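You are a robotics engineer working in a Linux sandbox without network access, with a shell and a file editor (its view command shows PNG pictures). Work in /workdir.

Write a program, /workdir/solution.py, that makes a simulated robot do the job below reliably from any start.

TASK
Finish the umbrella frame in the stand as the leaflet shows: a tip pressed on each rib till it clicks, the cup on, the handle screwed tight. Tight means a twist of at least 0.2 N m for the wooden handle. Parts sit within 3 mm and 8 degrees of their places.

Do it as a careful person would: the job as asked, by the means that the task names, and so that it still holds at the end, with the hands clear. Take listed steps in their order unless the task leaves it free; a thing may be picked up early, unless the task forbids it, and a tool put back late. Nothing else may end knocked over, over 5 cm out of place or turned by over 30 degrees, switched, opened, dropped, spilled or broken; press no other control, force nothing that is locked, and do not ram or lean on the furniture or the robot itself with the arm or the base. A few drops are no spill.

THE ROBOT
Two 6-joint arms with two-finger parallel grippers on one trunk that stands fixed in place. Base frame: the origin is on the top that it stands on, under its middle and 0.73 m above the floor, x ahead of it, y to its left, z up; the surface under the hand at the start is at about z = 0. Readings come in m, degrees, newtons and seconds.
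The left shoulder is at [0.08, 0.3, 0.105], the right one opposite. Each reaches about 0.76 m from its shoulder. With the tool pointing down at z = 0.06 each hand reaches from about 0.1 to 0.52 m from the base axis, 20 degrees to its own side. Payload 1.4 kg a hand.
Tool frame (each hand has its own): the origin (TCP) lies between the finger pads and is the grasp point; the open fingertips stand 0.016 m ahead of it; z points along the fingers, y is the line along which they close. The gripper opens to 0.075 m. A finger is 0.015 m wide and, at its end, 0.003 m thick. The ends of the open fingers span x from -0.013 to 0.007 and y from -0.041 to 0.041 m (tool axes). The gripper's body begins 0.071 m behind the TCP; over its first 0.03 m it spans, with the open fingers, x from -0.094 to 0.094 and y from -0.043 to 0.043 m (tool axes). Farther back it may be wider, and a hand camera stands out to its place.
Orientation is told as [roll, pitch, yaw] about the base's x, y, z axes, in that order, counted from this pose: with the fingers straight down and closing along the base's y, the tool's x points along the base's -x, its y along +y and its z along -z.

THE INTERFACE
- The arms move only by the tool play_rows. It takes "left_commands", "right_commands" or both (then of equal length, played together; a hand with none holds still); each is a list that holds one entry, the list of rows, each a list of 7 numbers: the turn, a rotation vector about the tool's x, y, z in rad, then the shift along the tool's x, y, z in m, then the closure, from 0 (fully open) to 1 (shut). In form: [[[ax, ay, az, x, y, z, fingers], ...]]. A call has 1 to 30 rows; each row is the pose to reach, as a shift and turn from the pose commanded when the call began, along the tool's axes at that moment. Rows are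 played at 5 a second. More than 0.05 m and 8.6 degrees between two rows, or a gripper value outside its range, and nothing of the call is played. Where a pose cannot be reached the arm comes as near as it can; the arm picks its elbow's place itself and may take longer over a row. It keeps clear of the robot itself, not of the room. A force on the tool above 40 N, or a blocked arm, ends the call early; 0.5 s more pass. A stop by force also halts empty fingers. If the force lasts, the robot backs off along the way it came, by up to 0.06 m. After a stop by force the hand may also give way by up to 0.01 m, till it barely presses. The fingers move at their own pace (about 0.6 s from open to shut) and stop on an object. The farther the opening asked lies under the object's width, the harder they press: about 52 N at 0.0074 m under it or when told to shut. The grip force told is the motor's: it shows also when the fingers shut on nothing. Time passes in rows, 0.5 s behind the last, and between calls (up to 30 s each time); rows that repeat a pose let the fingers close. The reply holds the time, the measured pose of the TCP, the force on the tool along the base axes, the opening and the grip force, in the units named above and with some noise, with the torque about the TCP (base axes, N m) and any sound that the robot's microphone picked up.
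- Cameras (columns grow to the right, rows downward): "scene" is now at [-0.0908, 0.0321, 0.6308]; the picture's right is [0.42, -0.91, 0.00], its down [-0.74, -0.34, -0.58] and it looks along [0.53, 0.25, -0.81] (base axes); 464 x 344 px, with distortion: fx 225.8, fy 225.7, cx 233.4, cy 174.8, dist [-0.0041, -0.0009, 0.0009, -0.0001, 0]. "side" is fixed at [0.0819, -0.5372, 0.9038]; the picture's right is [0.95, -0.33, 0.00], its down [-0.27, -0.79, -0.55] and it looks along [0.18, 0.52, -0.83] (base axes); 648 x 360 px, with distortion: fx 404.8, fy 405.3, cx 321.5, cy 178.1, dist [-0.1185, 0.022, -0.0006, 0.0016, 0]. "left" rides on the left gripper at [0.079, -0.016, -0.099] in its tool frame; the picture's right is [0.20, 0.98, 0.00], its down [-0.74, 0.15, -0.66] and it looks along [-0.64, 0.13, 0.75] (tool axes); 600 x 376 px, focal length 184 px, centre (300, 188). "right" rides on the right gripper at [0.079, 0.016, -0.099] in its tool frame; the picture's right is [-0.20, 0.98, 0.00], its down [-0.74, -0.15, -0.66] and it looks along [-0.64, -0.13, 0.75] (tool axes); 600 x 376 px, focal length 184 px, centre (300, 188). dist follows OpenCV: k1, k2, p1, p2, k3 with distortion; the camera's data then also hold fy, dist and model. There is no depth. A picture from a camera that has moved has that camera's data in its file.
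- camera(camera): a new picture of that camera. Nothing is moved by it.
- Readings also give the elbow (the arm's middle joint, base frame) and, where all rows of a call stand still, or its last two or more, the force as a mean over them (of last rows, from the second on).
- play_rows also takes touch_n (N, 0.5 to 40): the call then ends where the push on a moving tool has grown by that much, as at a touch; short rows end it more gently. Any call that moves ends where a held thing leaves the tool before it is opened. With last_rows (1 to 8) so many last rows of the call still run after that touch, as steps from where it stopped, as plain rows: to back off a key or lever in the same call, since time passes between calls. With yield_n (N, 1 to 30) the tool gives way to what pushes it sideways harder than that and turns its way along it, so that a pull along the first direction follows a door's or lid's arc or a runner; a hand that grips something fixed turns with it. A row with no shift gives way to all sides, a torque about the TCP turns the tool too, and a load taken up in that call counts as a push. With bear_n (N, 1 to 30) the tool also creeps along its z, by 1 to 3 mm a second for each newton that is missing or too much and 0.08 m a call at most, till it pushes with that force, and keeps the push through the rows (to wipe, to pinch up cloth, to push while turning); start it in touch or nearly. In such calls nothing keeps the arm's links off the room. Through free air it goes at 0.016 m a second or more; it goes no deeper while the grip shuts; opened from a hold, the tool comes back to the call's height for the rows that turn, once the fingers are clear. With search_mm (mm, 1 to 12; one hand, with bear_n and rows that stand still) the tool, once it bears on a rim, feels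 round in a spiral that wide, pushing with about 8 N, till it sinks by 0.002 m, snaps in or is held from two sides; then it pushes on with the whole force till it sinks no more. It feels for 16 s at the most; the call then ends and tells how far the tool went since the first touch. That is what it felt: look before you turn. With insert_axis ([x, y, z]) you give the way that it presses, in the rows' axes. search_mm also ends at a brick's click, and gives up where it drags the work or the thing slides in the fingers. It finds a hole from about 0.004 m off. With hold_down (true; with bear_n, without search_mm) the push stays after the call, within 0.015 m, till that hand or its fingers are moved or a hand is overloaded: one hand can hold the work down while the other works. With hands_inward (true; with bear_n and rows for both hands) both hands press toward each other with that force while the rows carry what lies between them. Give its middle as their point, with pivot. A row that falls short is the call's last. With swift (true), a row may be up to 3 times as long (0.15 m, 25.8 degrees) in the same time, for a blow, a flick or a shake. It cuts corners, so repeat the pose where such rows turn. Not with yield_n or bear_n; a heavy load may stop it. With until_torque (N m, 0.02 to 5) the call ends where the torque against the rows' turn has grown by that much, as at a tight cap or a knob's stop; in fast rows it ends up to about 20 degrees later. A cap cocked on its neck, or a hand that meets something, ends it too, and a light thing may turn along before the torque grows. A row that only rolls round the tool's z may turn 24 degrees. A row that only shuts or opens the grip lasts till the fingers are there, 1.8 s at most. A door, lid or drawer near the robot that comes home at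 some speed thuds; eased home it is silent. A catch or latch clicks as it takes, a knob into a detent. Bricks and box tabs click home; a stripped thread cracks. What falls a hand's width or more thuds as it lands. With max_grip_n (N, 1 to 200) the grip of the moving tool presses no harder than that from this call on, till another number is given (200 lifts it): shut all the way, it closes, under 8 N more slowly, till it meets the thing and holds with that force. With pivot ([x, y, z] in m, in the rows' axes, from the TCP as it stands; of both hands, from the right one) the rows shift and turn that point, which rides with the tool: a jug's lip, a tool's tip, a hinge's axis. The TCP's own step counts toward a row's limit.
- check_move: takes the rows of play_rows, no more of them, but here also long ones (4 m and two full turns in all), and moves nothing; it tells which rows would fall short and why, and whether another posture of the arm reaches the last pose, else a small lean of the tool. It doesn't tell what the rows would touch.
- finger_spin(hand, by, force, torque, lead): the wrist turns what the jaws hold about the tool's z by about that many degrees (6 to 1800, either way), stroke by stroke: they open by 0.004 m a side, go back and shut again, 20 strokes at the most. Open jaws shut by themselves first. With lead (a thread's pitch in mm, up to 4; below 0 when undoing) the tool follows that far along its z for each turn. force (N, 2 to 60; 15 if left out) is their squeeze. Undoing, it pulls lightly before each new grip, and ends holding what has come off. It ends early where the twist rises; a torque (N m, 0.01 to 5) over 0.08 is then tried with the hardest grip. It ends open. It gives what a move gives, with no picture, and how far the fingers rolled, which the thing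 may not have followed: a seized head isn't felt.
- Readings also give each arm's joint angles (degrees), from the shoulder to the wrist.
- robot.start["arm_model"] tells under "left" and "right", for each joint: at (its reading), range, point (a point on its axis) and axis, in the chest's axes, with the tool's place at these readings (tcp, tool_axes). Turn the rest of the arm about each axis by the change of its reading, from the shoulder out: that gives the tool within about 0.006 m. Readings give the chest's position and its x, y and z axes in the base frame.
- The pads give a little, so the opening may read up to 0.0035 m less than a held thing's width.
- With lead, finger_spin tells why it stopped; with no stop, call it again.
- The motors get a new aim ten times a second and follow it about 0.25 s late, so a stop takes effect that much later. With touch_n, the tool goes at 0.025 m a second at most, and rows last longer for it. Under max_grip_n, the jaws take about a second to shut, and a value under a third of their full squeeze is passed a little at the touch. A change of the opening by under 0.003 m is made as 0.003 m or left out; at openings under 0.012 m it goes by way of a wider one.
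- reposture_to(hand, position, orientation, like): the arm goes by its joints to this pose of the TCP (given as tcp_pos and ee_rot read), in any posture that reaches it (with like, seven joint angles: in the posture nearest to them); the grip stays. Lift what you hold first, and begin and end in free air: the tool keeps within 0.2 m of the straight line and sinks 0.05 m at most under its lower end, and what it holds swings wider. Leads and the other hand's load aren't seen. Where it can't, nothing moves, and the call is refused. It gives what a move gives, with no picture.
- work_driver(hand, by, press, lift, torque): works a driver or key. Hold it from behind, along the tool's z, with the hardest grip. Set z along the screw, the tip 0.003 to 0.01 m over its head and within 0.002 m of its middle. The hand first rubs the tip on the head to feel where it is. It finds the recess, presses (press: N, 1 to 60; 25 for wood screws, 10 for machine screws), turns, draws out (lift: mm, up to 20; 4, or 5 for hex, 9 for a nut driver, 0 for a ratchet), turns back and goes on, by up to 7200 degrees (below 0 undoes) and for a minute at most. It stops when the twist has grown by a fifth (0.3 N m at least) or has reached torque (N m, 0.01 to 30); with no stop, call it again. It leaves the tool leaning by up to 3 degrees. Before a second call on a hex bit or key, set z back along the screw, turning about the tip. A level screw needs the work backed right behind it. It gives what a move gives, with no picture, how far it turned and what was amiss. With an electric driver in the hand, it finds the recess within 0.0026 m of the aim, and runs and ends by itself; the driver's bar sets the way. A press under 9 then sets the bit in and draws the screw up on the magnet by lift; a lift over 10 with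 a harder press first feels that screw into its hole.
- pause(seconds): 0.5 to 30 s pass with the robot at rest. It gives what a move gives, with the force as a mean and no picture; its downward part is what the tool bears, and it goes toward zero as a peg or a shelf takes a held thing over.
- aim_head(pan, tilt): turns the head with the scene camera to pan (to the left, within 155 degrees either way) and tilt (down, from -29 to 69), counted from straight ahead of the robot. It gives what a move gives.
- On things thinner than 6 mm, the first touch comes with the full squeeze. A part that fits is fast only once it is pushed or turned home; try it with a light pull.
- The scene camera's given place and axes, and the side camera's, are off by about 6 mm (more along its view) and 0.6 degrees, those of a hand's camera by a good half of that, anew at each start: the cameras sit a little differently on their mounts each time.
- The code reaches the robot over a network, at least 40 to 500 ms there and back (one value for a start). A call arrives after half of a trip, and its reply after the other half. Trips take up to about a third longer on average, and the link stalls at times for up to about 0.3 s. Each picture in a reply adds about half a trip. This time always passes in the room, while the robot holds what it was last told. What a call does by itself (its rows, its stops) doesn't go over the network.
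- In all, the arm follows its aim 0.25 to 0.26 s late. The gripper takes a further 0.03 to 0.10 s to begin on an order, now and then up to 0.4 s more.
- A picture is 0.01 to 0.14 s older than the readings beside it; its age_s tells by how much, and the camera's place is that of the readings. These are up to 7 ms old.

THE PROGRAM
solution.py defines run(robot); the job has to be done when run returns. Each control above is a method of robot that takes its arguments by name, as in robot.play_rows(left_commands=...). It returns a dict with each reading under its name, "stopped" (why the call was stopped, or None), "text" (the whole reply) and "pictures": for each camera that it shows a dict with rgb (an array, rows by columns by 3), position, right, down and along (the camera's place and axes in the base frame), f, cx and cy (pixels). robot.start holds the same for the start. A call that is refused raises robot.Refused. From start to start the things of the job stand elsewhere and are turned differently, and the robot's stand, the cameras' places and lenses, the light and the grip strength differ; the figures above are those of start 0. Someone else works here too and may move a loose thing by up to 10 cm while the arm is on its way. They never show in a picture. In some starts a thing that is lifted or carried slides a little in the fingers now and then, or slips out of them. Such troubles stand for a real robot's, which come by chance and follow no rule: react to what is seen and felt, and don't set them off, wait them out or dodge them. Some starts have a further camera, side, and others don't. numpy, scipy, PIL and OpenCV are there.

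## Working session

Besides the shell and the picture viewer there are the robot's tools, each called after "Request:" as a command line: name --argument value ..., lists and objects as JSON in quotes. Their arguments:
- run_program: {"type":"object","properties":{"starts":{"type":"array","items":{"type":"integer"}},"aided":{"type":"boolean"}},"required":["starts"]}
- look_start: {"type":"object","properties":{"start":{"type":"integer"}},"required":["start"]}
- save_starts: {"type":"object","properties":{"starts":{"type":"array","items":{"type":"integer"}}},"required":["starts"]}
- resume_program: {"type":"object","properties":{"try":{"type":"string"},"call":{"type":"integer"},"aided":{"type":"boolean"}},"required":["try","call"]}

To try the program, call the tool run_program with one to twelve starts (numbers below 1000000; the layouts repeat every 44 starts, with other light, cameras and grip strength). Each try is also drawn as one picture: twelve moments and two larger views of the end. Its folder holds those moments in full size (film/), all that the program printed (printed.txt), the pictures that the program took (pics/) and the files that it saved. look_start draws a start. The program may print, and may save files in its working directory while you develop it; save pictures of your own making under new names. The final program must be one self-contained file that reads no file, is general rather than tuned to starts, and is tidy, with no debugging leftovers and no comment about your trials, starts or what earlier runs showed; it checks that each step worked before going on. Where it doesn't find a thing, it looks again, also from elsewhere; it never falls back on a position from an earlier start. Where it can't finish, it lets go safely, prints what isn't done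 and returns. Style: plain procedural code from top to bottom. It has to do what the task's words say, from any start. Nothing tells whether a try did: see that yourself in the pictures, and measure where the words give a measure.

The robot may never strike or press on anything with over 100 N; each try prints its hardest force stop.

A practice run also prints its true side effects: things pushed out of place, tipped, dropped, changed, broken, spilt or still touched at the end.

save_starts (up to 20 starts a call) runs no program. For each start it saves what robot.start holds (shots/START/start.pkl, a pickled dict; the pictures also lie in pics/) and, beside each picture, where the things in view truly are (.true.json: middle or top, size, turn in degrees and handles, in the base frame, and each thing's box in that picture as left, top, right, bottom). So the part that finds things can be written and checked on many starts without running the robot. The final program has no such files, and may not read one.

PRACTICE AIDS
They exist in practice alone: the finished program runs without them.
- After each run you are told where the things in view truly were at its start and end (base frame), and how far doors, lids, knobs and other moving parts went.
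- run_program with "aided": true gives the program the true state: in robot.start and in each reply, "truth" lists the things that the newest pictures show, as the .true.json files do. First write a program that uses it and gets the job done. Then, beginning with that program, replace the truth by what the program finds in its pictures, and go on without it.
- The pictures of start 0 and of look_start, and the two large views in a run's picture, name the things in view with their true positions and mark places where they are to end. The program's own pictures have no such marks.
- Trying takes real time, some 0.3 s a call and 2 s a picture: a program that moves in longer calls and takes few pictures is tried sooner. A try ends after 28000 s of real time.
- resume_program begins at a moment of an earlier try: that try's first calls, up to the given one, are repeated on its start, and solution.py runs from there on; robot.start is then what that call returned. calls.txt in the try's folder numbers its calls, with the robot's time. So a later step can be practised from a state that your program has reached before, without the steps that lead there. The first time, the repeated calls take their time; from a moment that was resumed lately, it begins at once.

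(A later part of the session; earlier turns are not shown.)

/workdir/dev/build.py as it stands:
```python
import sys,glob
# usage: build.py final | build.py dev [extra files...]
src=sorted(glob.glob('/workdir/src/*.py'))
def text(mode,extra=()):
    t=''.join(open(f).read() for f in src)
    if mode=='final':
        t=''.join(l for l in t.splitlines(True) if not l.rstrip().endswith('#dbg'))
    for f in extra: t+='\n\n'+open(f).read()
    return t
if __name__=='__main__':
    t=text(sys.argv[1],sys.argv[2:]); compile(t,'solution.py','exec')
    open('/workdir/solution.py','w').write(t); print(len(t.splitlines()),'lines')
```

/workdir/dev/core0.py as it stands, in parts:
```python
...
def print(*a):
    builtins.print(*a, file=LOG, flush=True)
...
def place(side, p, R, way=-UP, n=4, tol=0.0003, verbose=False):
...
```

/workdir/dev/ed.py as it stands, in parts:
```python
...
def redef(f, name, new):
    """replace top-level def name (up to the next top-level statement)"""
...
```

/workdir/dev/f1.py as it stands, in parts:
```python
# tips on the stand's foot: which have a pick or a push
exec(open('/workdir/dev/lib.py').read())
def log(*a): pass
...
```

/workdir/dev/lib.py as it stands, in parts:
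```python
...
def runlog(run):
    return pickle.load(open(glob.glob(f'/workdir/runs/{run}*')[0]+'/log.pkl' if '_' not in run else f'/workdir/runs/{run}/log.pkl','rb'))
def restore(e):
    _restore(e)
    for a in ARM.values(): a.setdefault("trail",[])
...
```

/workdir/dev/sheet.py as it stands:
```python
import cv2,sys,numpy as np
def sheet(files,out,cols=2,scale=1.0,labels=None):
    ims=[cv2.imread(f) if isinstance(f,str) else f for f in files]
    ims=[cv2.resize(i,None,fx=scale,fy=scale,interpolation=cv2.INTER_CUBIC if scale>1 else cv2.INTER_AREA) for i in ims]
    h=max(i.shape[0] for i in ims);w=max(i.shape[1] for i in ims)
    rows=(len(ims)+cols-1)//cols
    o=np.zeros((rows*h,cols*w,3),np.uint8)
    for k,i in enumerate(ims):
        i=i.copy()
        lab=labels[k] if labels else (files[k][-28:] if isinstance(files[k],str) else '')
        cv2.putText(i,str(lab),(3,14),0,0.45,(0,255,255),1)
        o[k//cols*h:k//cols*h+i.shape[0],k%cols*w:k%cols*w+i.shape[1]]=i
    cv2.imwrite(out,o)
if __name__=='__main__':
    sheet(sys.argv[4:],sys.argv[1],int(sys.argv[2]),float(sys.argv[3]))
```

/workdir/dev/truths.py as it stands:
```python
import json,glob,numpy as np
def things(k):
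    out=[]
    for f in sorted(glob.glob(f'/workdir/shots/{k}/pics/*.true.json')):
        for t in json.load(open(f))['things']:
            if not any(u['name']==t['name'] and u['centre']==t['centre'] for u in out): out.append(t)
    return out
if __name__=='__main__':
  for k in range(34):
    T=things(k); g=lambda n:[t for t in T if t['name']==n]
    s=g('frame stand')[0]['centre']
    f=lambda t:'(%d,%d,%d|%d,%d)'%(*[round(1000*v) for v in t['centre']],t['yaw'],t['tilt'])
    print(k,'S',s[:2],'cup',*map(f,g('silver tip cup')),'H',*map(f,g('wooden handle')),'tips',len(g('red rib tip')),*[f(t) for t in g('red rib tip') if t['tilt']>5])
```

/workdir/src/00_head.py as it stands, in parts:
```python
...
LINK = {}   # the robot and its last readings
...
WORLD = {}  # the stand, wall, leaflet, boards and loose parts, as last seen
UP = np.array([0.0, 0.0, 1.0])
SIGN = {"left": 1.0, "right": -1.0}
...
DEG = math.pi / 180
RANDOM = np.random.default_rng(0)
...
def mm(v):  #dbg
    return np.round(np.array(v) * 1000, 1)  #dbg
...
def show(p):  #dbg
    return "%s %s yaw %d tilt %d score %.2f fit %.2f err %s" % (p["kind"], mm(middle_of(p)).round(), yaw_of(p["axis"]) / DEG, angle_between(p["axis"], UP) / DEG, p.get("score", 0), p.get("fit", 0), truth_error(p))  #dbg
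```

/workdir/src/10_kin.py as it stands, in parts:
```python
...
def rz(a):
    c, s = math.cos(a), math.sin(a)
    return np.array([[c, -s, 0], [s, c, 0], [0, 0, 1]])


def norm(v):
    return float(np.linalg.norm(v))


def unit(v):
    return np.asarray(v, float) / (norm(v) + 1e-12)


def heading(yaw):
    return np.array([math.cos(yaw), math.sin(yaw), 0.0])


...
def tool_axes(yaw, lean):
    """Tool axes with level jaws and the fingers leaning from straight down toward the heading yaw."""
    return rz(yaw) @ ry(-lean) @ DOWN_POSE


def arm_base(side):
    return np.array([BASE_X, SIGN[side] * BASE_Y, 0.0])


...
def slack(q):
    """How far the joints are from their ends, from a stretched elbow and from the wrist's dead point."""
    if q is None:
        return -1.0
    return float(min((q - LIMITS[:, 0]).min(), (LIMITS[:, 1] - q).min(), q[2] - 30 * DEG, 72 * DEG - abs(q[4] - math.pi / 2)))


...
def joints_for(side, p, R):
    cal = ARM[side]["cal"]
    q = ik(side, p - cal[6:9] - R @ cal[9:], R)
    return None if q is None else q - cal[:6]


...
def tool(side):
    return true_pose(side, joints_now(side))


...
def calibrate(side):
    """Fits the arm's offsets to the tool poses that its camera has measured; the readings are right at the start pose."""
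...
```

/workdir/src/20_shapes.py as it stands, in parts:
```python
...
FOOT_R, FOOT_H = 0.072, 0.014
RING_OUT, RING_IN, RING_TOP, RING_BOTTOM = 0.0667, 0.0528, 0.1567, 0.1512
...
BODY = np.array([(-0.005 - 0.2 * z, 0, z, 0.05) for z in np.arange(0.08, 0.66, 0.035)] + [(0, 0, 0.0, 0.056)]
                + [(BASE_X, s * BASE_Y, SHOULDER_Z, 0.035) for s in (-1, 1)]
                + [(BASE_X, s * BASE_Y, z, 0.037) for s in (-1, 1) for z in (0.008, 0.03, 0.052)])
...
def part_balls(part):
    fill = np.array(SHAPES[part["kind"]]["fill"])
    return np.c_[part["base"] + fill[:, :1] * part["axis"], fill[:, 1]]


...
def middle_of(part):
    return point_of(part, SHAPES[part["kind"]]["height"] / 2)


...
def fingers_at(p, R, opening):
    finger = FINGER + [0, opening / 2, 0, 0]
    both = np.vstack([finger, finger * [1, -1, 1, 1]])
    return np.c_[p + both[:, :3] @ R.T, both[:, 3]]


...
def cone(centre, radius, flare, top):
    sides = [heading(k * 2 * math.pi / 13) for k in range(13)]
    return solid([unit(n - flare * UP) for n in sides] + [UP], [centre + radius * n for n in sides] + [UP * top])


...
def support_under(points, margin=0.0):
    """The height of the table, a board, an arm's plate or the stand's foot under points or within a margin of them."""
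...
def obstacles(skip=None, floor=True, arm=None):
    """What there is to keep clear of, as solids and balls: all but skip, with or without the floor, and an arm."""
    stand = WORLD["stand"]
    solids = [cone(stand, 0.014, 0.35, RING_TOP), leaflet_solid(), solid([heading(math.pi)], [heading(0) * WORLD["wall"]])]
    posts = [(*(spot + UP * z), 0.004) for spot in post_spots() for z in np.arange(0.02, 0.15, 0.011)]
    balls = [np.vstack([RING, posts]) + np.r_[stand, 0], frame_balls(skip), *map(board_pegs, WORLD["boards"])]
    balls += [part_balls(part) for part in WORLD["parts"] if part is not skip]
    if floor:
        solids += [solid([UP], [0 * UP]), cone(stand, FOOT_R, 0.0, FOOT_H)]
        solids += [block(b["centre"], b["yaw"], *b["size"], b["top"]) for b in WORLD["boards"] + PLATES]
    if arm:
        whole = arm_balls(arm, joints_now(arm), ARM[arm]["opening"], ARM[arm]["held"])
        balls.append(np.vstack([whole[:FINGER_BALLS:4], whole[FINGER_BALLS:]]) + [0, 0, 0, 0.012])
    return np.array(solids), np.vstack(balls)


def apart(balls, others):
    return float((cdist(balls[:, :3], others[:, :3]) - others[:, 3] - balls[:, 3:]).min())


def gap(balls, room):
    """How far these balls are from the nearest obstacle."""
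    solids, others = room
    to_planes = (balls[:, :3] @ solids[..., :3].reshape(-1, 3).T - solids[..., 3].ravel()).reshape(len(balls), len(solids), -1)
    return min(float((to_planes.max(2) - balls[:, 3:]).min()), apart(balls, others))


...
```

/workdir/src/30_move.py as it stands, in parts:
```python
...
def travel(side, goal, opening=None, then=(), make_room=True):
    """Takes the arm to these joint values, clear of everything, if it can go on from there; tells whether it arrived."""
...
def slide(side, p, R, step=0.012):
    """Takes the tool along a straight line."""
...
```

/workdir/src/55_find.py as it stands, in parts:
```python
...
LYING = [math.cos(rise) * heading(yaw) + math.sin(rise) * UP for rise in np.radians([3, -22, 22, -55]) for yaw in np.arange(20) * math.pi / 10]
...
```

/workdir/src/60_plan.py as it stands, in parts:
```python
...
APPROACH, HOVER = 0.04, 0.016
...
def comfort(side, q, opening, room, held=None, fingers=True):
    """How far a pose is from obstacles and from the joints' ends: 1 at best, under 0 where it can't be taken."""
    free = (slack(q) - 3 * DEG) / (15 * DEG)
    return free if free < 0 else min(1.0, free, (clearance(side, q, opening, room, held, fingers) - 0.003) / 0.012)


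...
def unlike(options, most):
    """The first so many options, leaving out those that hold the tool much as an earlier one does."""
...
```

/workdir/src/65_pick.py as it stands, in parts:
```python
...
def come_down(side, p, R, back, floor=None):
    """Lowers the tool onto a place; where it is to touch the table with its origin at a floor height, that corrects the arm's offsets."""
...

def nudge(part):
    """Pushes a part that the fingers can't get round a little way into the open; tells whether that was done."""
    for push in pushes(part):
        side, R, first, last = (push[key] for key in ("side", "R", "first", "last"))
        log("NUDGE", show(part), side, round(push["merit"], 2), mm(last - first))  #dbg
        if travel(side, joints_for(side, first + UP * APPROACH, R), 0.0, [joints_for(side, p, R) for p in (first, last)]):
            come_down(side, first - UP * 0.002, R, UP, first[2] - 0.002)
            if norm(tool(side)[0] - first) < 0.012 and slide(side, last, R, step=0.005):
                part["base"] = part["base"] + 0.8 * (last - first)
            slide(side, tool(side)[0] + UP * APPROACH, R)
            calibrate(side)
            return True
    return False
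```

```bash
cd /workdir; cat src/40_see.py src/45_look.py
```

```text
# ---------------------------------------------------------------- pictures and edges

STEPS = np.arange(-10, 10.01, 0.5)
# Straight edges of the open left hand in its tool frame, from one end to the other.
FINGER_EDGES = np.array([
    [7.4, -39.5, 10.7, 7.5, -43.5, -10.9], [7.1, -44.9, -16.0, 7.2, -60.4, -52.7], [7.4, -61.3, -55.0, 7.6, -61.5, -61.0],
    [4.8, -60.7, -62.8, -38.0, -61.0, -62.6], [-14.8, -37.5, 7.6, -68.7, -42.0, -40.5], [7.2, 39.9, 9.5, 7.5, 43.6, -13.3],
    [7.5, 45.1, -18.1, 7.1, 57.2, -45.7], [6.1, 60.3, -51.7, 6.5, 60.0, -68.0], [-23.7, 40.1, 1.1, -60.8, 45.3, -27.5],
    [-5.1, -28.6, -68.6, -5.7, -0.6, -68.5], [5.4, 5.8, -63.3, 5.9, 14.8, -63.5], [3.2, 60.4, -69.9, -17.4, 57.7, -69.6]]) / 1000


def make_view(picture):
    """A picture with its camera: place p, axes R, focal lengths f and centre c."""
    u, _, vt = np.linalg.svd(np.array([picture["right"], picture["down"], picture["along"]], float).T)
    return dict(rgb=cv2.GaussianBlur(np.asarray(picture["rgb"], np.float32), (0, 0), 0.6), size=np.shape(picture["rgb"])[:2],
                p=np.array(picture["position"], float), R=u @ vt, f=np.array([picture["f"], picture.get("fy", picture["f"])], float),
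                c=np.array([picture["cx"] - 0.5, picture["cy"] - 0.5]), dist=np.array(picture.get("dist", np.zeros(5)), float))


def project(view, points):
    X = (np.asarray(points, float) - view["p"]) @ view["R"]
    n = X[..., :2] / np.maximum(X[..., 2:], 1e-3)
    if view["dist"].any():
        k1, k2, p1, p2, k3 = view["dist"]
        x, y = n[..., 0], n[..., 1]
        r2 = np.minimum(x * x + y * y, 2.5)
        g = 1 + r2 * (k1 + r2 * (k2 + r2 * k3))
        n = np.stack([x * g + 2 * p1 * x * y + p2 * (r2 + 2 * x * x), y * g + p1 * (r2 + 2 * y * y) + 2 * p2 * x * y], -1)
    return n * view["f"] + view["c"]


def ray(view, uv):
    n = (np.asarray(uv, float).reshape(-1, 2) - view["c"]) / view["f"]
    if view["dist"].any():
        n = cv2.undistortPoints(n[:, None], np.eye(3), view["dist"])[:, 0]
    d = np.c_[n, np.ones(len(n))] @ view["R"].T
    return (d / np.linalg.norm(d, axis=1, keepdims=True)).reshape(np.shape(uv)[:-1] + (3,))


def on_level(view, uv, z):
    d = ray(view, uv)
    return view["p"] + d * ((z - view["p"][2]) / np.minimum(d[..., 2:], -1e-3))


def sample(image, uv):
    flat = np.clip(uv, -1e4, 1e4).astype(np.float32).reshape(-1, 2)
    rows = np.pad(flat, ((0, 256 - len(flat) % 256), (0, 0))).reshape(-1, 256, 2)
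    values = cv2.remap(image, rows, None, cv2.INTER_LINEAR, borderMode=cv2.BORDER_REPLICATE)
    return values.reshape((-1,) + image.shape[2:])[:len(flat)].reshape(np.shape(uv)[:-1] + image.shape[2:])


def inside(view, uv, margin=3):
    h, w = view["size"]
    return (uv[..., 0] > margin) & (uv[..., 0] < w - 1 - margin) & (uv[..., 1] > margin) & (uv[..., 1] < h - 1 - margin)


def moved(view, shift, turn=np.zeros(3)):
    return dict(view, p=view["p"] + shift, R=rot(turn) @ view["R"])


def normals(view, sites):
    """Where sites (point, tangent, half width) lie in the picture, and their normals there."""
    uv = project(view, sites[:, :3])
    t = project(view, sites[:, :3] + sites[:, 3:6] * 1e-4) - uv
    t /= np.linalg.norm(t, axis=1, keepdims=True) + 1e-12
    return uv, np.c_[-t[:, 1], t[:, 0]]


def measure(view, sites, sigma):
    """Finds the edge, or for a site with a width the dark line, next to each site: pixels, normals and weights."""
    uv, n = normals(view, sites)
    along = np.c_[n[:, 1], -n[:, 0]][:, None] * 0.7
    grid = uv[:, None] + STEPS[None, :, None] * n[:, None]
    profile = sum(sample(view["rgb"], grid + k * along) for k in (-1, 0, 1)) / 3
    response = np.zeros(profile.shape[:2])
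    response[:, 1:-1] = np.sqrt(((profile[:, 2:] - profile[:, :-2]) ** 2).mean(2))
    for i in np.nonzero(sites[:, 6])[0]:
        w = int(np.clip(round(2 * sites[i, 6] * view["f"][0] / norm(sites[i, :3] - view["p"]) + 2), 3, 8))
        grey = profile[i].mean(1)
        left, right = grey[:-2 * w] - grey[w:-w], grey[2 * w:] - grey[w:-w]
        response[i] = np.pad(0.3 * (np.maximum(np.minimum(left, right), 0) + np.maximum((left + right) / 2, 0)), w)
    peak = np.pad((response[:, 1:-1] >= response[:, 2:]) & (response[:, 1:-1] > response[:, :-2]), ((0, 0), (1, 1)))
    strength = response / (response + 6)
    score = peak * strength * np.exp(-0.5 * (STEPS / sigma) ** 2)
    i, k = np.arange(len(sites)), np.clip(score.argmax(1), 1, len(STEPS) - 2)
    a, b, c = response[i, k - 1], response[i, k], response[i, k + 1]
    offset = STEPS[k] + 0.25 * np.clip((a - c) / np.minimum(a - 2 * b + c, -1e-6), -1, 1)
    return uv + offset[:, None] * n, n, strength[i, k] ** 2 * (score[i, k] > 0.01) * inside(view, uv)


def edge_directions(view):
    """For each pixel, the direction of its edge with the angle doubled, so that it doesn't matter which side is the brighter."""
    gx, gy = (cv2.Sobel(view["rgb"], cv2.CV_32F, *order, ksize=3) / 8 for order in ((1, 0), (0, 1)))
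    twice = np.dstack([(gx * gx - gy * gy).mean(2), (2 * gx * gy).mean(2)])
    return cv2.GaussianBlur(twice / ((gx * gx + gy * gy).mean(2) + 16)[..., None], (0, 0), 1.2)


def doubled(n):
    return np.c_[n[:, 0] ** 2 - n[:, 1] ** 2, 2 * n[:, 0] * n[:, 1]]


def best_shift(view, directions, sites, reach):
    """The shift in pixels under which the sites best meet edges of their direction, and how well."""
    uv, n = normals(view, sites)
    seen = inside(view, uv, 0)
    padded = cv2.copyMakeBorder(directions, reach, reach, reach, reach, cv2.BORDER_CONSTANT)
    score = np.zeros((2 * reach + 1, 2 * reach + 1))
    for (u, v), direction in zip(np.round(uv[seen]).astype(int), doubled(n[seen])):
        score += padded[v:v + 2 * reach + 1, u:u + 2 * reach + 1] @ direction
    v, u = np.unravel_index(score.argmax(), score.shape)
    return np.array([u - reach, v - reach], float), score.max() / max(seen.sum(), 60)


def gradients(view, points, n):
    """How many pixels each point moves along its normal for a shift of a metre."""
    X = (points - view["p"]) @ view["R"]
    return np.c_[n, -(n * X[:, :2]).sum(1) / X[:, 2]] * view["f"][0] / X[:, 2:] @ view["R"].T


def fit_view(view, prior, sites_from, doubt, sigmas):
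    """Moves a camera till known edges meet the picture's; doubt is how far the prior's place and axes may be off."""
    info = np.diag(np.repeat(doubt, 3) ** -2.0)
    for sigma in sigmas:
        sites = sites_from(view["p"])
        points = sites[:, :3]
        found, n, w = measure(view, sites, sigma)
        for _ in range(4):
            miss = ((found - project(view, points)) * n).sum(1)
            g = gradients(view, points, n)
            J = np.c_[-g, np.cross(g, points - view["p"])]
            weight = w / (1 + (miss / (0.35 * sigma)) ** 2) / 0.6 ** 2
            back = np.r_[prior["p"] - view["p"], rotvec(prior["R"] @ view["R"].T)]
            view = moved(view, *np.linalg.solve(J.T * weight @ J + info, J.T @ (weight * miss) + info @ back).reshape(2, 3))
    return view, float((w * np.exp(-(miss / 0.5) ** 2)).sum() / max(inside(view, project(view, points)).sum(), 60))


def line_sites(a, b, n, half_width=0.0):
    return np.array([np.r_[a + t * (b - a), unit(b - a), half_width] for t in np.linspace(0, 1, n)])


def stand_sites(eye):
    """The stand's edges as an eye sees them; the eye and the sites count from the middle of its foot."""
    a = np.radians(np.arange(2.5, 360, 5))
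    circle = np.c_[np.cos(a), np.sin(a), 0 * a, -np.sin(a), np.cos(a), 0 * a, 0 * a]
    toward = circle[:, :3] @ eye
    near, far = (RING_TOP, RING_BOTTOM) if eye[2] > RING_BOTTOM else (RING_BOTTOM, RING_TOP)
    sites = [circle[shown] * [r, r, 1, 1, 1, 1, 1] + [0, 0, z, 0, 0, 0, 0] for r, z, shown in (
        (RING_OUT, near, (toward < RING_OUT) | (toward > RING_OUT + 0.02)), (RING_OUT, far, toward > RING_OUT),
        (RING_IN, near, (toward > RING_IN) | (toward < RING_IN - 0.02)), (RING_IN, far, toward < RING_IN - 0.02),
        (FOOT_R, FOOT_H, toward < FOOT_R), (FOOT_R, 0.0, toward > FOOT_R))]
    for k in range(8):
        foot, bare = rib_spot(k), SHAPES["tip"]["seat"] if k in WORLD["tipped"] else RIB_TOP
        sites.append(line_sites(foot + UP * (RING_TOP + 0.003), foot + UP * (bare - 0.003), 4 if k in WORLD["tipped"] else 7, RIB_R))
    posts = [(spot, POST_R, 0.025, RING_BOTTOM - 0.01, 10) for spot in post_spots()]
    for foot, r, low, high, n in posts + [(0 * UP, SHAFT_R, 0.17, 0.182, 3)] * (not WORLD["on stud"]):
        across = unit(np.cross(UP, eye - foot)) * r
        sites += [line_sites(foot + s * across + UP * low, foot + s * across + UP * high, n) for s in (-1, 1)]
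    sites = np.vstack(sites)
    hidden = np.zeros(len(sites), bool)
    for z in (RING_TOP, RING_BOTTOM):
        t = (z - eye[2]) / (sites[:, 2] - eye[2] + 1e-9)
        r = np.hypot(*(eye[:2] + t[:, None] * (sites[:, :2] - eye[:2])).T)
        hidden |= (t > 0) & (t < 0.93) & (r > RING_IN - 0.002) & (r < RING_OUT + 0.002)
    return sites[~hidden]


def fit_to_stand(view, stand, doubt):
    """The view with its camera placed by the stand's edges, and how well they fit."""
    view = moved(view, -stand)
    sites, directions, aim = stand_sites(view["p"]), edge_directions(view), UP * 0.15 - view["p"]
    reach = int(view["f"][0] * 2.2 * math.hypot(doubt[1], doubt[0] / norm(aim))) + 3
    guesses = []
    for nearer, roll in itertools.product((-1.2, 0, 1.2), (-1.4, 0, 1.4) if doubt[1] > 0.02 else (0,)):
        guess = moved(view, unit(aim) * nearer * doubt[0], unit(aim) * roll * doubt[1])
        shift, score = best_shift(guess, directions, sites, reach)
        uv = project(guess, UP * 0.15)
        guesses.append((score, moved(guess, 0, np.cross(ray(guess, uv + shift), ray(guess, uv)))))
    guesses.sort(key=lambda g: -g[0])
    view, score = max((fit_view(g, view, stand_sites, doubt, (3, 2, 2, 1.5, 1, 1)) for _, g in guesses[:3]), key=lambda f: f[1])
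    return moved(view, stand), score


def fit_to_fingers(view, side):
    """Places a hand's camera, given in the tool frame, by the edges of the open fingers."""
    sites = np.vstack([line_sites(a, b, 8) for a, b in FINGER_EDGES.reshape(-1, 2, 3) * [1, SIGN[side], 1]])
    directions, n = cv2.GaussianBlur(edge_directions(view), (0, 0), 2.0), normals(view, sites)[1]
    shifts = np.array(list(itertools.product(np.arange(-0.014, 0.0141, 0.0014), repeat=3)))
    met = sample(directions, project(view, sites[:, :3] - shifts[:, None]))
    scores = (met * doubled(n)).sum((1, 2))
    fits = [fit_view(moved(view, shifts[i]), view, lambda eye: sites, (0.004, 0.006), (4, 3, 2, 1.5, 1)) for i in np.argsort(-scores)[:3]]
    return max(fits, key=lambda f: f[1])


@functools.cache
def skin(kind):
    """Points and normals all over a part that stands at the origin: along its profile, then round its axis."""
    profile = np.array(SHAPES[kind]["profile"]) / 1000
    corners, rows = np.vstack([profile[0] * [1, 0], profile, profile[-1] * [1, 0]]), []
    for a, b in zip(corners, corners[1:]):
        (dh, dr), n = unit(b - a), 2 + int(16 * norm(b - a) / SHAPES[kind]["height"])
        rows += [[(r, 0, h), (dh, 0, -dr)] for h, r in np.linspace(a, b, n)]
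    return np.stack([(np.array(rows) @ rz(a).T).reshape(-1, 6) for a in np.linspace(0, 2 * math.pi, 49)], 1)


def outline(eye, part):
    """Sites on the outline of a part and on the rims of the end that shows."""
    shape, axes, mesh = SHAPES[part["kind"]], turn_onto(UP, part["axis"]), skin(part["kind"])
    eye = (eye - part["base"]) @ axes
    facing, sites = ((eye - mesh[..., :3]) * mesh[..., 3:]).sum(2), []
    for a, b in ((np.s_[1:], np.s_[:-1]), (np.s_[:, 1:], np.s_[:, :-1])):
        edge = facing[a] * facing[b] < 0
        t = (facing[a][edge] / (facing[a][edge] - facing[b][edge]))[:, None]
        points, normal = np.hsplit(mesh[a][edge] * (1 - t) + mesh[b][edge] * t, 2)
        sites.append(np.c_[points, np.cross(normal, eye - points)])
    turns = np.linspace(0, 2 * math.pi, 40)
    circle = np.c_[np.cos(turns), np.sin(turns), 0 * turns, -np.sin(turns), np.cos(turns), 0 * turns]
    sites = np.vstack(sites + [circle * r + [0, 0, h, 0, 0, 0] for h, r, way in shape["rims"] if way * unit(eye - UP * h)[2] > 0.25])
    sight = unit(eye - UP * shape["height"] / 2)
    cells = np.round(sites[:, :3] @ turn_onto(UP, sight)[:, :2] / (0.0015 if part["kind"] == "tip" else 0.003))
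    before = sites[:, None, :3] + sight * np.linspace(0.1, 1, 8)[:, None] * shape["height"]
    depth = np.interp(before[..., 2], *np.transpose(shape["profile"]) / 1000, 0, 0) - np.hypot(before[..., 0], before[..., 1])
    sites, cells = sites[depth.max(1) < 0.0003], cells[depth.max(1) < 0.0003]
    points, tangents = np.hsplit(sites[np.unique(cells @ [1, 1000], return_index=True)[1]], 2)
    return np.c_[part["base"] + points @ axes.T, tangents / np.linalg.norm(tangents, axis=1, keepdims=True) @ axes.T, 0 * points[:, 0]]


def fit_part(views, part, doubt, sigmas, shift=0.0):
    """Fits a part's place and axis to its outline, beginning a shift away; doubt is how far its grip point may be off
    sideways and in height, and how far it may be tilted and turned."""
    about = SHAPES[part["kind"]]["grip"][0]
    point0, axis0 = point_of(part, about), part["axis"]
    point, axis = point0 + shift, axis0
    info = np.diag(np.repeat(doubt, (2, 1, 2, 1)) ** -2.0)
    for sigma in sigmas:
        found, turn = [], np.eye(3)
        for view in views:
            sites = outline(view["p"], dict(part, base=point - about * axis, axis=axis))
            sites = sites[visible(view, sites[:, :3])]
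            found.append((view, sites[:, :3] - point, *measure(view, sites, sigma)))
        for _ in range(4):
            H, b, scores = info + 1e8 * np.outer(*[np.r_[0, 0, 0, axis]] * 2), info @ np.r_[point0 - point, np.cross(axis, axis0)], []
            for view, arms, pixels, n, w in found:
                arms = arms @ turn.T
                miss = ((pixels - project(view, point + arms)) * n).sum(1)
                g = gradients(view, point + arms, n)
                J = np.c_[g, np.cross(arms, g)]
                weight = w / (1 + (miss / (0.4 * sigma)) ** 2) / 0.5 ** 2
                H, b = H + J.T * weight @ J, b + J.T @ (weight * miss)
                scores.append(float((w * np.exp(-(miss / 0.6) ** 2)).sum() / max(len(w), 20)))
            step = np.linalg.solve(H, b)
            point, turn, axis = point + step[:3], rot(step[3:]) @ turn, rot(step[3:]) @ axis
    return dict(part, base=point - about * axis, axis=axis), scores


def covers(view, part):
    """How much of a part's body a view shows in the part's colour; the cup's wall has none of its own."""
    points = part["base"] + (skin(part["kind"])[2:-2:2, :-1:8, :3].reshape(-1, 3) * [0.7, 0.7, 1]) @ turn_onto(UP, part["axis"]).T
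    shown = visible(view, points)
    return 1.0 if part["kind"] == "cup" else float((seen_as(view, part["kind"], points) * shown).sum() / max(shown.sum(), 10))


def track(views, poses, shifts, doubt, trust=0.0):
    """The best fit of a part near any of these poses, shifted by any of these shifts, and how well each view shows it.
    The first pose is the expected one; a fit with another axis has to be better by the trust in that."""
    def surprise(part):
        return trust * (1 - math.exp(-(angle_between(part["axis"], poses[0]["axis"]) / (10 * DEG)) ** 2))

    scores, fits = np.zeros((len(poses), len(shifts))) - [[surprise(pose)] for pose in poses], []
    for view in views:
        directions = edge_directions(view)
        for i, pose in enumerate(poses):
            sites = outline(view["p"], pose)
            n, shown = normals(view, sites)[1], visible(view, sites[:, :3])
            met = sample(directions, project(view, sites[:, :3] + shifts[:, None]))
            scores[i] += (met * doubled(n)).sum(2) @ shown / max(shown.sum(), 25)
            if pose["kind"] != "cup":
                scores[i] += 0.4 * seen_as(view, pose["kind"], part_balls(pose)[:, :3] + shifts[:, None]).mean(1)
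    for _ in range(3 * len(views)):
        i, k = np.unravel_index(scores[:None if fits else 1].argmax(), scores.shape)
        fits.append(fit_part(views, poses[i], doubt, (2.5, 2, 1.5, 1, 1), shifts[k]))
        scores[i, np.linalg.norm(shifts - shifts[k], axis=1) < 0.002] = -np.inf
    return max(fits, key=lambda fit: sum(fit[1]) + 0.5 * sum(covers(view, fit[0]) for view in views) - surprise(fit[0]))


# ---------------------------------------------------------------- taking pictures

def picture_from(camera):
    """A new view, with the arms as they stood for it."""
    reply = LINK["robot"].camera(camera=camera)
    note("picture " + camera, reply)  #dbg
    view = dict(make_view(reply["pictures"][camera]), camera=camera)
    view["arms"] = np.vstack([arm_balls(side, joints_now(side), 0.0)[FINGER_BALLS:] for side in SIGN])
    view["hands"] = {side: (*tool(side), LINK["reply"][side + "_grip_width"]) for side in SIGN}
    view["n"] = len(DBG["log"]) - 1; DBG["log"][-1].update(arms=view["arms"], hands=view["hands"])  #dbg
    return view


def find_mount(side):
    """Measures where a hand's camera sits, against its own fingers."""
    view, (p, R) = picture_from(side), read_pose(side)
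    nominal = dict(view, p=R.T @ (view["p"] - p), R=R.T @ view["R"])
    fitted, score = fit_to_fingers(nominal, side)
    log("mount", side, mm(fitted["p"]), round(score, 2))  #dbg
    if ARM[side]["mount"] is None or score > ARM[side]["mount"][2]:
        ARM[side].update(mount=(fitted["p"], fitted["R"], score), lens={key: view[key] for key in ("f", "c", "dist", "size")})
    return score > 0.42


def place_view(view, side, q):
    p, R = true_pose(side, q)
    view.update(p=p + R @ ARM[side]["mount"][0], R=R @ ARM[side]["mount"][1], side=side, q=q, tool=(p, R))
    DBG["log"][view["n"]].update(view=(view["p"], view["R"]), tool=(p, R), q=q)  #dbg
    return view


def look(side):
    """A picture from a hand, placed by the arm's joints."""
    return place_view(picture_from(side), side, joints_now(side))


def view_from(side, q, other_q):
    """The view, without its picture, that a hand's camera would have with both arms at these joint values."""
    joints, widths = {side: q, OTHER[side]: other_q}, {side: WIDEST, OTHER[side]: LINK["reply"][OTHER[side] + "_grip_width"]}
    p, R = true_pose(side, q)
    return dict(ARM[side]["lens"], p=p + R @ ARM[side]["mount"][0], R=R @ ARM[side]["mount"][1],
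                arms=np.vstack([arm_balls(each, joints[each], 0.0)[FINGER_BALLS:] for each in SIGN]),
                hands={each: (*true_pose(each, joints[each]), widths[each]) for each in SIGN})


def look_at_stand(side):
    """A picture from a hand, placed by the stand in it; None where the stand isn't made out."""
    view, known = look(side), len(ARM[side]["seen"])
    fitted, score = fit_to_stand(view, WORLD["stand"], (0.012, 0.06) if known == 0 else (0.005, 0.025) if known < 4 else (0.003, 0.012))
    R = fitted["R"] @ ARM[side]["mount"][1].T
    fitted["tool"] = (fitted["p"] - R @ ARM[side]["mount"][0], R)
    log("locate", side, round(score, 2), mm(fitted["tool"][0] - view["tool"][0]), np.round(np.degrees(rotvec(fitted["R"] @ view["R"].T)), 1))  #dbg
    DBG["log"][view["n"]].update(view=(fitted["p"], fitted["R"]), tool=fitted["tool"], score=score)  #dbg
    return fitted if score > 0.22 else None


def follow_stand(views):
    """Moves the stand's model where the hands' views show that it has slid or turned; tells whether it had."""
    turns = np.radians(np.arange(-25, 25.1, 0.5))
    scores, places = np.zeros(len(turns)), []
    for view in views:
        p, R = true_pose(view["side"], view["q"])
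        back, eye, directions = rotvec(R @ view["tool"][1].T)[2], view["p"] - WORLD["stand"], edge_directions(view)
        circled = [dict(view, p=rz(back - turn) @ eye, R=rz(back - turn) @ view["R"]) for turn in turns]
        edges = [normals(each, stand_sites(each["p"])) for each in circled]
        scores += [(sample(directions, uv) * doubled(n))[inside(view, uv)].sum() / len(uv) for uv, n in edges]
        places.append(p - rz(back) @ (view["tool"][0] - WORLD["stand"]))
    scores = cv2.GaussianBlur(scores[None], (0, 0), 3.5)[0]
    if scores.max() - np.median(scores) < 0.04:
        return False
    turn, shift = turns[scores.argmax()], (np.mean(places, 0) - WORLD["stand"]) * [1, 1, 0]
    DBG["follow"] = (turn / DEG, shift, scores)  #dbg
    if max(abs(turn) / (3.8 * DEG), norm(shift) / 0.008) * len(views) < 1:
        return False
    log("   STAND", round(turn / DEG, 1), mm(shift))  #dbg
    WORLD.update(stand=WORLD["stand"] + shift, turn=WORLD["turn"] + turn)
    return True


def look_from_both(side):
    """Pictures from a hand and from the other, placed by the stand wherever that now is."""
    for _ in range(3):
        views = look_at_stand(side), look_at_stand(OTHER[side])
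        if not follow_stand([view for view in views if view]):
            break
    return views
```

```bash
cd /workdir; python3 - <<'EOF'
import sys
sys.path.insert(0,'/workdir/dev'); from ed import sub, redef
sub('20_shapes.py','cone(stand, 0.014, 0.35, RING_TOP)','cone(stand, 0.008, 0.37, RING_TOP)')
redef('60_plan.py','pushes','''def push_ways(part, floor, room):
    """The shifts that would take a part along what it lies on toward open ground, each with how open it ends."""
    ways = []
    for way, far in itertools.product(map(heading, np.arange(18) * math.pi / 9), (0.035, 0.06)):
        course = middle_of(part) * [1, 1, 0] + np.outer(np.linspace(0.015, far, 4), way) + UP * (floor + 0.005)
        if gap(np.c_[course, np.full(4, 0.002)], room) > 0:
            above = np.array([[*course[-1, :2], 0.06, 0.0]])
            reach = min(norm(course[-1] - arm_base(side)) for side in SIGN)
            openness = min(gap(above, room), apart(above, BODY)) / 0.06 - 0.3 * (support_under(course[-1], 0.03) > floor)
            ways.append((openness - 4 * abs(reach - 0.33) + 0.2 * RANDOM.random(), way * far))
    return ways


def pushes(part):
    """Ways to push a part into the open with the shut fingers, the best first."""
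    room, balls, found = obstacles(part), part_balls(part), []
    floor = float(support_under(balls[:, :3]).min())
    ways = push_ways(part, floor, room)
    for yaw, lean, spin in itertools.product(np.radians(np.arange(0, 360, 20)), (0, 0.4, 0.7, 0.95, 1.15), np.arange(4) * math.pi / 2):
        R = tool_axes(yaw, lean) @ rz(spin)
        fingers = fingers_at(0 * UP, R, 0.0)
        lowest = fingers[(fingers[:, 2] - fingers[:, 3]).argmin()]
        at = middle_of(part) * [1, 1, 0] - lowest[:3] + UP * (floor + lowest[3] + 0.002)
        sides = [side for side in SIGN if slack(joints_for(side, at, R)) > 0]
        for openness, shift in ways if sides else ():
            first = next(p for p in at - np.outer(np.arange(0.008, 0.2, 0.003), unit(shift)) if apart(fingers + np.r_[p, 0], balls) > 0.004)
            for back in (UP, unit(0.3 * UP - R[:, 2]), unit(0.5 * UP - unit(shift))):
                stops = [first + back * APPROACH, first + back * 0.015, first, first + shift / 2, first + shift]
                if all(gap(fingers + np.r_[p, 0], room) > 0.001 and apart(fingers + np.r_[p, 0], balls) > 0.003 * (p is stops[1]) - (p is not stops[1]) for p in stops):
                    merits = [(min(comfort(side, joints_for(side, p, R), 0.0, room, fingers=False) for p in stops[::2]), side) for side in sides]
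                    found += [dict(side=side, R=R, first=first, last=stops[-1], back=back, merit=openness + 0.5 * merit - 0.3 * lean - 10 * norm(first - at))
                              for merit, side in merits if merit > 0]
                    break
    return unlike(sorted(found, key=lambda push: -push["merit"]), 20)
''')
EOF
python3 dev/build.py dev; cd dev; (OMP_NUM_THREADS=1 timeout 500 python3 f1.py 1 14 > f1a.txt 2>&1 & OMP_NUM_THREADS=1 timeout 500 python3 f1.py 2 14 > f1b.txt 2>&1; wait); cat f1a.txt f1b.txt
```

```text
2306 lines
0 [0.34 0.02] r 51 a 7 picks 0  pushes 0  1 4
1 [ 0.29 -0.03] r 46 a 118 picks 0  pushes 4 ('left', np.float64(0.44), array([-30.,  52.,   0.]), 54) 1 4
2 [ 0.34 -0.03] r 24 a 91 picks 0  pushes 2 ('left', np.float64(-0.15), array([-35.,   0.,   0.]), 54) 1 3
3 [ 0.39 -0.03] r 32 a -35 picks 0  pushes 0  1 3
4 [ 0.34 -0.08] r 65 a 166 picks 1 0.25 pushes 20 ('left', np.float64(0.86), array([-10.4,  59.1,   0. ]), 54) 1 7
5 [ 0.29 -0.03] r 39 a -122 picks 0  pushes 4 ('right', np.float64(-0.07), array([-26.8,  22.5,   0. ]), 54) 1 4
6 [ 0.34 -0.03] r 31 a 44 picks 0  pushes 2 ('left', np.float64(-0.04), array([-32.9,  12. ,   0. ]), 54) 1 3
7 [0.34 0.02] r 64 a -166 picks 2 0.05 pushes 20 ('right', np.float64(0.95), array([-30., -52.,   0.]), 54) 1 7
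8 [ 0.39 -0.03] r 27 a 51 picks 0  pushes 2 ('left', np.float64(-0.37), array([ 32.9, -12. ,   0. ]), 54) 1 3
9 [0.29 0.02] r 39 a 122 picks 1 0.21 pushes 4 ('right', np.float64(0.23), array([10.4, 59.1,  0. ]), 54) 1 4
10 [ 0.39 -0.03] r 58 a -127 picks 1 0.09 pushes 17 ('right', np.float64(0.74), array([-56.4, -20.5,   0. ]), 54) 1 6
11 [0.24 0.02] r 59 a -111 picks 0  pushes 14 ('right', np.float64(0.38), array([ 30., -52.,   0.]), 40) 1 6
12 [ 0.34 -0.08] r 28 a 128 picks 0  pushes 3 ('left', np.float64(-0.15), array([26.8, 22.5,  0. ]), 66) 1 3
13 [0.39 0.12] r 48 a -81 picks 0  pushes 7 ('right', np.float64(0.04), array([60.,  0.,  0.]), 54) 1 4
[0.2857 0.8571] 0.8571428571428571
0 [0.34 0.02] r 51 a 7 picks 0  pushes 0  1 3
1 [0.34 0.02] r 57 a -112 picks 0  pushes 16 ('left', np.float64(0.62), array([ 30., -52.,   0.]), 54) 1 6
2 [ 0.34 -0.08] r 46 a 61 picks 0  pushes 8 ('left', np.float64(0.22), array([-60.,   0.,   0.]), 54) 1 4
3 [0.29 0.02] r 65 a 66 picks 0  pushes 11 ('left', np.float64(0.67), array([-17.5,  30.3,   0. ]), 54) 1 6
4 [ 0.24 -0.08] r 43 a 4 picks 0  pushes 0  1 4
5 [0.39 0.07] r 41 a 153 picks 0  pushes 9 ('left', np.float64(0.47), array([-6.1, 34.5,  0. ]), 54) 1 4
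6 [0.34 0.02] r 30 a -142 picks 0  pushes 2 ('right', np.float64(0.21), array([-32.9,  12. ,   0. ]), 54) 1 4
7 [0.34 0.12] r 45 a 6 picks 0  pushes 0  1 3
8 [0.34 0.12] r 47 a 141 picks 1 0.16 pushes 6 ('right', np.float64(0.22), array([32.9, 12. ,  0. ]), 54) 1 4
9 [0.24 0.07] r 49 a 69 picks 0  pushes 8 ('left', np.float64(0.36), array([60.,  0.,  0.]), 54) 1 5
10 [ 0.39 -0.03] r 36 a -144 picks 0  pushes 1 ('right', np.float64(-0.03), array([-32.9,  12. ,   0. ]), 54) 1 4
11 [0.34 0.02] r 47 a 143 picks 1 0.11 pushes 14 ('right', np.float64(0.51), array([-56.4, -20.5,   0. ]), 54) 1 5
12 [ 0.34 -0.03] r 45 a -109 picks 0  pushes 8 ('right', np.float64(0.33), array([ 30., -52.,   0.]), 54) 1 5
13 [ 0.34 -0.08] r 53 a -139 picks 0  pushes 6 ('right', np.float64(0.33), array([-56.4,  20.5,   0. ]), 54) 1 5
[0.1429 0.7857] 0.7857142857142857
```

```bash
cd /workdir; python3 - <<'EOF'
import sys
sys.path.insert(0,'/workdir/dev'); from ed import sub, redef
sub('60_plan.py','(0.035, 0.06)):\n        course','(0.02, 0.035, 0.06)):\n        course')
sub('60_plan.py','np.linspace(0.015, far, 4)','np.linspace(0.012, far, 4)')
sub('60_plan.py','ways.append((openness - 4 * abs(reach - 0.33) + 0.2 * RANDOM.random(), way * far))','ways.append((openness + 5 * far - 4 * abs(reach - 0.33) + 0.2 * RANDOM.random(), way * far))')
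redef('60_plan.py','pushes','''def push_with(part, R, at, shift, room):
    """How shut fingers with these axes can get behind a part and take it along by a shift, or None; at puts their end on its place."""
    balls, fingers = part_balls(part), fingers_at(0 * UP, R, 0.0)
    first = next(p for p in at - np.outer(np.arange(0.008, 0.2, 0.003), unit(shift)) if apart(fingers + np.r_[p, 0], balls) > 0.004)
    for back in (UP, unit(0.3 * UP - R[:, 2]), unit(0.5 * UP - unit(shift))):
        stops = [first + shift, first + shift / 2, first, first + back * 0.015, first + back * APPROACH]
        if apart(fingers + np.r_[stops[3], 0], balls) > 0.003 and all(gap(fingers + np.r_[p, 0], room) > 0.001 for p in stops):
            return dict(R=R, last=stops[0], first=first, back=back, stops=stops[::2])
    return None


def pushes(part):
    """Ways to push a part into the open with the shut fingers, the best first."""
    room, floor, found = obstacles(part), float(support_under(part_balls(part)[:, :3]).min()), []
    ways = push_ways(part, floor, room)
    for yaw, lean, spin in itertools.product(np.radians(np.arange(0, 360, 20)), (0, 0.4, 0.7, 0.95, 1.15), np.arange(4) * math.pi / 2):
        R = tool_axes(yaw, lean) @ rz(spin)
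        lowest = min(fingers_at(0 * UP, R, 0.0), key=lambda ball: ball[2] - ball[3])
        at = middle_of(part) * [1, 1, 0] - lowest[:3] + UP * (floor + lowest[3] + 0.002)
        sides = [side for side in SIGN if slack(joints_for(side, at, R)) > 0]
        for openness, shift in ways if sides else ():
            push = push_with(part, R, at, shift, room)
            for side in sides if push else ():
                merit = min(comfort(side, joints_for(side, p, R), 0.0, room, fingers=False) for p in push["stops"])
                if merit > 0:
                    found.append(dict(push, side=side, merit=openness + 0.5 * merit - 0.3 * lean - 10 * norm(push["first"] - at)))
    return unlike(sorted(found, key=lambda push: -push["merit"]), 20)
''')
redef('65_pick.py','nudge','''def nudge(part):
    """Pushes a part that the fingers can't get round a little way into the open; tells whether that was done."""
    for push in pushes(part):
        side, R, first, last, back = (push[key] for key in ("side", "R", "first", "last", "back"))
        log("NUDGE", show(part), side, round(push["merit"], 2), mm(last - first), back)  #dbg
        if travel(side, joints_for(side, first + back * APPROACH, R), 0.0, [joints_for(side, p, R) for p in (first, last)]):
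            come_down(side, first - UP * 0.002, R, back, first[2] - 0.002)
            if norm(tool(side)[0] - first) < 0.012 and slide(side, last, R, step=0.005):
                part["base"] = part["base"] + 0.8 * (last - first)
            slide(side, first + UP * 0.002, R)
            slide(side, first + back * APPROACH, R)
            calibrate(side)
            return True
    return False
''')
EOF
python3 dev/build.py dev; cd dev; (OMP_NUM_THREADS=1 timeout 500 python3 f1.py 1 14 > f1a.txt 2>&1 & OMP_NUM_THREADS=1 timeout 500 python3 f1.py 2 14 > f1b.txt 2>&1; wait); cat f1a.txt f1b.txt | cut -c1-150
```

```text
2313 lines
0 [0.34 0.02] r 51 a 7 picks 0  pushes 0  1 6
1 [ 0.29 -0.03] r 46 a 118 picks 0  pushes 9 ('left', np.float64(0.67), array([-30.,  52.,   0.]), 54) 1 7
2 [ 0.34 -0.03] r 24 a 91 picks 0  pushes 5 ('left', np.float64(0.1), array([-35.,   0.,   0.]), 54) 1 5
3 [ 0.39 -0.03] r 32 a -35 picks 0  pushes 0  1 5
4 [ 0.34 -0.08] r 65 a 166 picks 1 0.25 pushes 20 ('right', np.float64(1.09), array([-56.4,  20.5,   0. ]), 54) 1 11
5 [ 0.29 -0.03] r 39 a -122 picks 0  pushes 7 ('right', np.float64(0.28), array([-15.3,  12.9,   0. ]), 54) 1 7
6 [ 0.34 -0.03] r 31 a 44 picks 0  pushes 4 ('left', np.float64(0.14), array([-32.9,  12. ,   0. ]), 54) 1 6
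7 [0.34 0.02] r 64 a -166 picks 2 0.05 pushes 20 ('right', np.float64(1.25), array([-10.4, -59.1,   0. ]), 54) 1 8
8 [ 0.39 -0.03] r 27 a 51 picks 0  pushes 3 ('left', np.float64(-0.27), array([ 32.9, -12. ,   0. ]), 54) 1 5
9 [0.29 0.02] r 39 a 122 picks 1 0.21 pushes 9 ('right', np.float64(0.58), array([10.4, 59.1,  0. ]), 54) 1 7
10 [ 0.39 -0.03] r 58 a -127 picks 1 0.09 pushes 20 ('right', np.float64(1.0), array([-46. , -38.6,   0. ]), 54) 1 9
11 [0.24 0.02] r 59 a -111 picks 0  pushes 18 ('right', np.float64(0.64), array([ 30., -52.,   0.]), 40) 1 10
12 [ 0.34 -0.08] r 28 a 128 picks 0  pushes 7 ('left', np.float64(0.21), array([10. , 17.3,  0. ]), 54) 1 6
13 [0.39 0.12] r 48 a -81 picks 0  pushes 13 ('right', np.float64(0.48), array([ 46. , -38.6,   0. ]), 54) 1 6
[0.2857 0.8571] 0.8571428571428571
0 [0.34 0.02] r 51 a 7 picks 0  pushes 0  1 6
1 [0.34 0.02] r 57 a -112 picks 0  pushes 19 ('left', np.float64(1.02), array([ 30., -52.,   0.]), 54) 1 9
2 [ 0.34 -0.08] r 46 a 61 picks 0  pushes 10 ('left', np.float64(0.52), array([-10.4,  59.1,   0. ]), 54) 1 7
3 [0.29 0.02] r 65 a 66 picks 0  pushes 15 ('left', np.float64(0.92), array([30., 52.,  0.]), 54) 1 10
4 [ 0.24 -0.08] r 43 a 4 picks 0  pushes 0  1 7
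5 [0.39 0.07] r 41 a 153 picks 0  pushes 15 ('left', np.float64(0.7), array([-10.4,  59.1,   0. ]), 54) 1 7
6 [0.34 0.02] r 30 a -142 picks 0  pushes 7 ('right', np.float64(0.34), array([-32.9,  12. ,   0. ]), 54) 1 6
7 [0.34 0.12] r 45 a 6 picks 0  pushes 0  1 5
8 [0.34 0.12] r 47 a 141 picks 1 0.16 pushes 9 ('right', np.float64(0.4), array([26.8, 22.5,  0. ]), 54) 1 7
9 [0.24 0.07] r 49 a 69 picks 0  pushes 9 ('left', np.float64(0.58), array([60.,  0.,  0.]), 54) 1 8
10 [ 0.39 -0.03] r 36 a -144 picks 0  pushes 6 ('right', np.float64(0.23), array([-18.8,   6.8,   0. ]), 54) 1 6
11 [0.34 0.02] r 47 a 143 picks 1 0.11 pushes 18 ('right', np.float64(0.79), array([-10.4,  59.1,   0. ]), 54) 1 8
12 [ 0.34 -0.03] r 45 a -109 picks 0  pushes 15 ('right', np.float64(0.6), array([ 30., -52.,   0.]), 54) 1 8
13 [ 0.34 -0.08] r 53 a -139 picks 0  pushes 9 ('right', np.float64(0.69), array([-56.4,  20.5,   0. ]), 54) 1 7
[0.1429 0.7857] 0.7857142857142857
```

```bash
cd /workdir/dev; cat > f2.py <<'EOF'
exec(open('/workdir/dev/lib.py').read())
def log(*a): pass
L=runlog('050_start65'); e=L[640]; reply=next(x for x in L[640::-1] if 'left_tcp_pos' in x); del L
restore(e); LINK['reply']=reply
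print(WORLD['stand'],WORLD['wall'],WORLD['leaflet'],WORLD['turn'])
for r,a,yaw in ((0.0513,0.117,-161*DEG),(0.043,0.0,1.0),(0.032,-0.6,0.3)):
    axis=LYING[0]@rz(-yaw); mid=WORLD['stand']+r*heading(a)+UP*0.0193
    part=dict(kind='tip',axis=axis,base=mid-axis*0.0135,score=0.7); WORLD['parts']=[part]
    room, floor = obstacles(part), FOOT_H
    ways = push_ways(part, floor, room); res=[]
    for yaw, lean, spin in itertools.product(np.radians(np.arange(0, 360, 10)), (0.4, 0.7, 0.85,1.0, 1.15,1.3), np.arange(8) * math.pi / 4):
        R = tool_axes(yaw, lean) @ rz(spin)
        lowest = min(fingers_at(0 * UP, R, 0.0), key=lambda ball: ball[2] - ball[3])
        at = middle_of(part) * [1, 1, 0] - lowest[:3] + UP * (floor + lowest[3] + 0.002)
        sides = [side for side in SIGN if slack(joints_for(side, at, R)) > 0]
        for openness, shift in ways if sides else ():
            push = push_with(part, R, at, shift, room)
            for side in sides if push else ():
                qs=[joints_for(side,p,R) for p in push['stops']]
                if any(q is None for q in qs): continue
                res.append((round(min(comfort(side,q,0.0,room,fingers=False) for q in qs),2),side,round(yaw/DEG),lean,round(spin/DEG),mm(shift).round(),round(min(map(slack,qs))/DEG)))
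    print(len(ways),len(res))
    for x in sorted(res,key=lambda x:-x[0])[:6]: print('  ',x)
EOF
OMP_NUM_THREADS=1 python3 f2.py
```

```text
[0.3413 0.0201 0.    ] 0.6962825829810396 (array([ 0.4706, -0.0003,  0.    ]), -0.03490658503988659) 0.0
47 635
   (-0.01, 'right', 80, 1.0, 90, array([-4., 20.,  0.]), 28)
   (-0.05, 'right', 100, 1.3, 45, array([-20.,   0.,   0.]), 2)
   (-0.18, 'left', 340, 0.7, 135, array([-20.,   0.,   0.]), 0)
   (-0.19, 'left', 230, 1.0, 135, array([-19.,   7.,   0.]), 0)
   (-0.22, 'right', 100, 1.3, 45, array([15., 13.,  0.]), 0)
   (-0.32, 'right', 90, 0.85, 90, array([15., 13.,  0.]), 29)
46 593
   (-0.02, 'right', 100, 1.3, 45, array([-19.,  -7.,   0.]), 3)
   (-0.05, 'right', 100, 1.3, 45, array([-20.,   0.,   0.]), 2)
   (-0.11, 'right', 100, 1.3, 45, array([ 4., 20.,  0.]), 1)
   (-0.12, 'right', 100, 1.3, 45, array([-4., 20.,  0.]), 1)
   (-0.14, 'left', 20, 0.7, 180, array([-10.,  17.,   0.]), 1)
   (-0.16, 'right', 80, 1.15, 90, array([ 4., 20.,  0.]), 21)
45 392
   (0.26, 'right', 70, 1.15, 270, array([19.,  7.,  0.]), 9)
   (0.26, 'right', 70, 1.15, 270, array([15., 13.,  0.]), 9)
   (0.26, 'right', 70, 1.15, 270, array([10., 17.,  0.]), 10)
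   (0.2, 'right', 80, 1.15, 270, array([19.,  7.,  0.]), 6)
   (0.09, 'right', 80, 1.15, 270, array([15., 13.,  0.]), 4)
   (0.07, 'right', 70, 1.0, 270, array([15., 13.,  0.]), 14)
```

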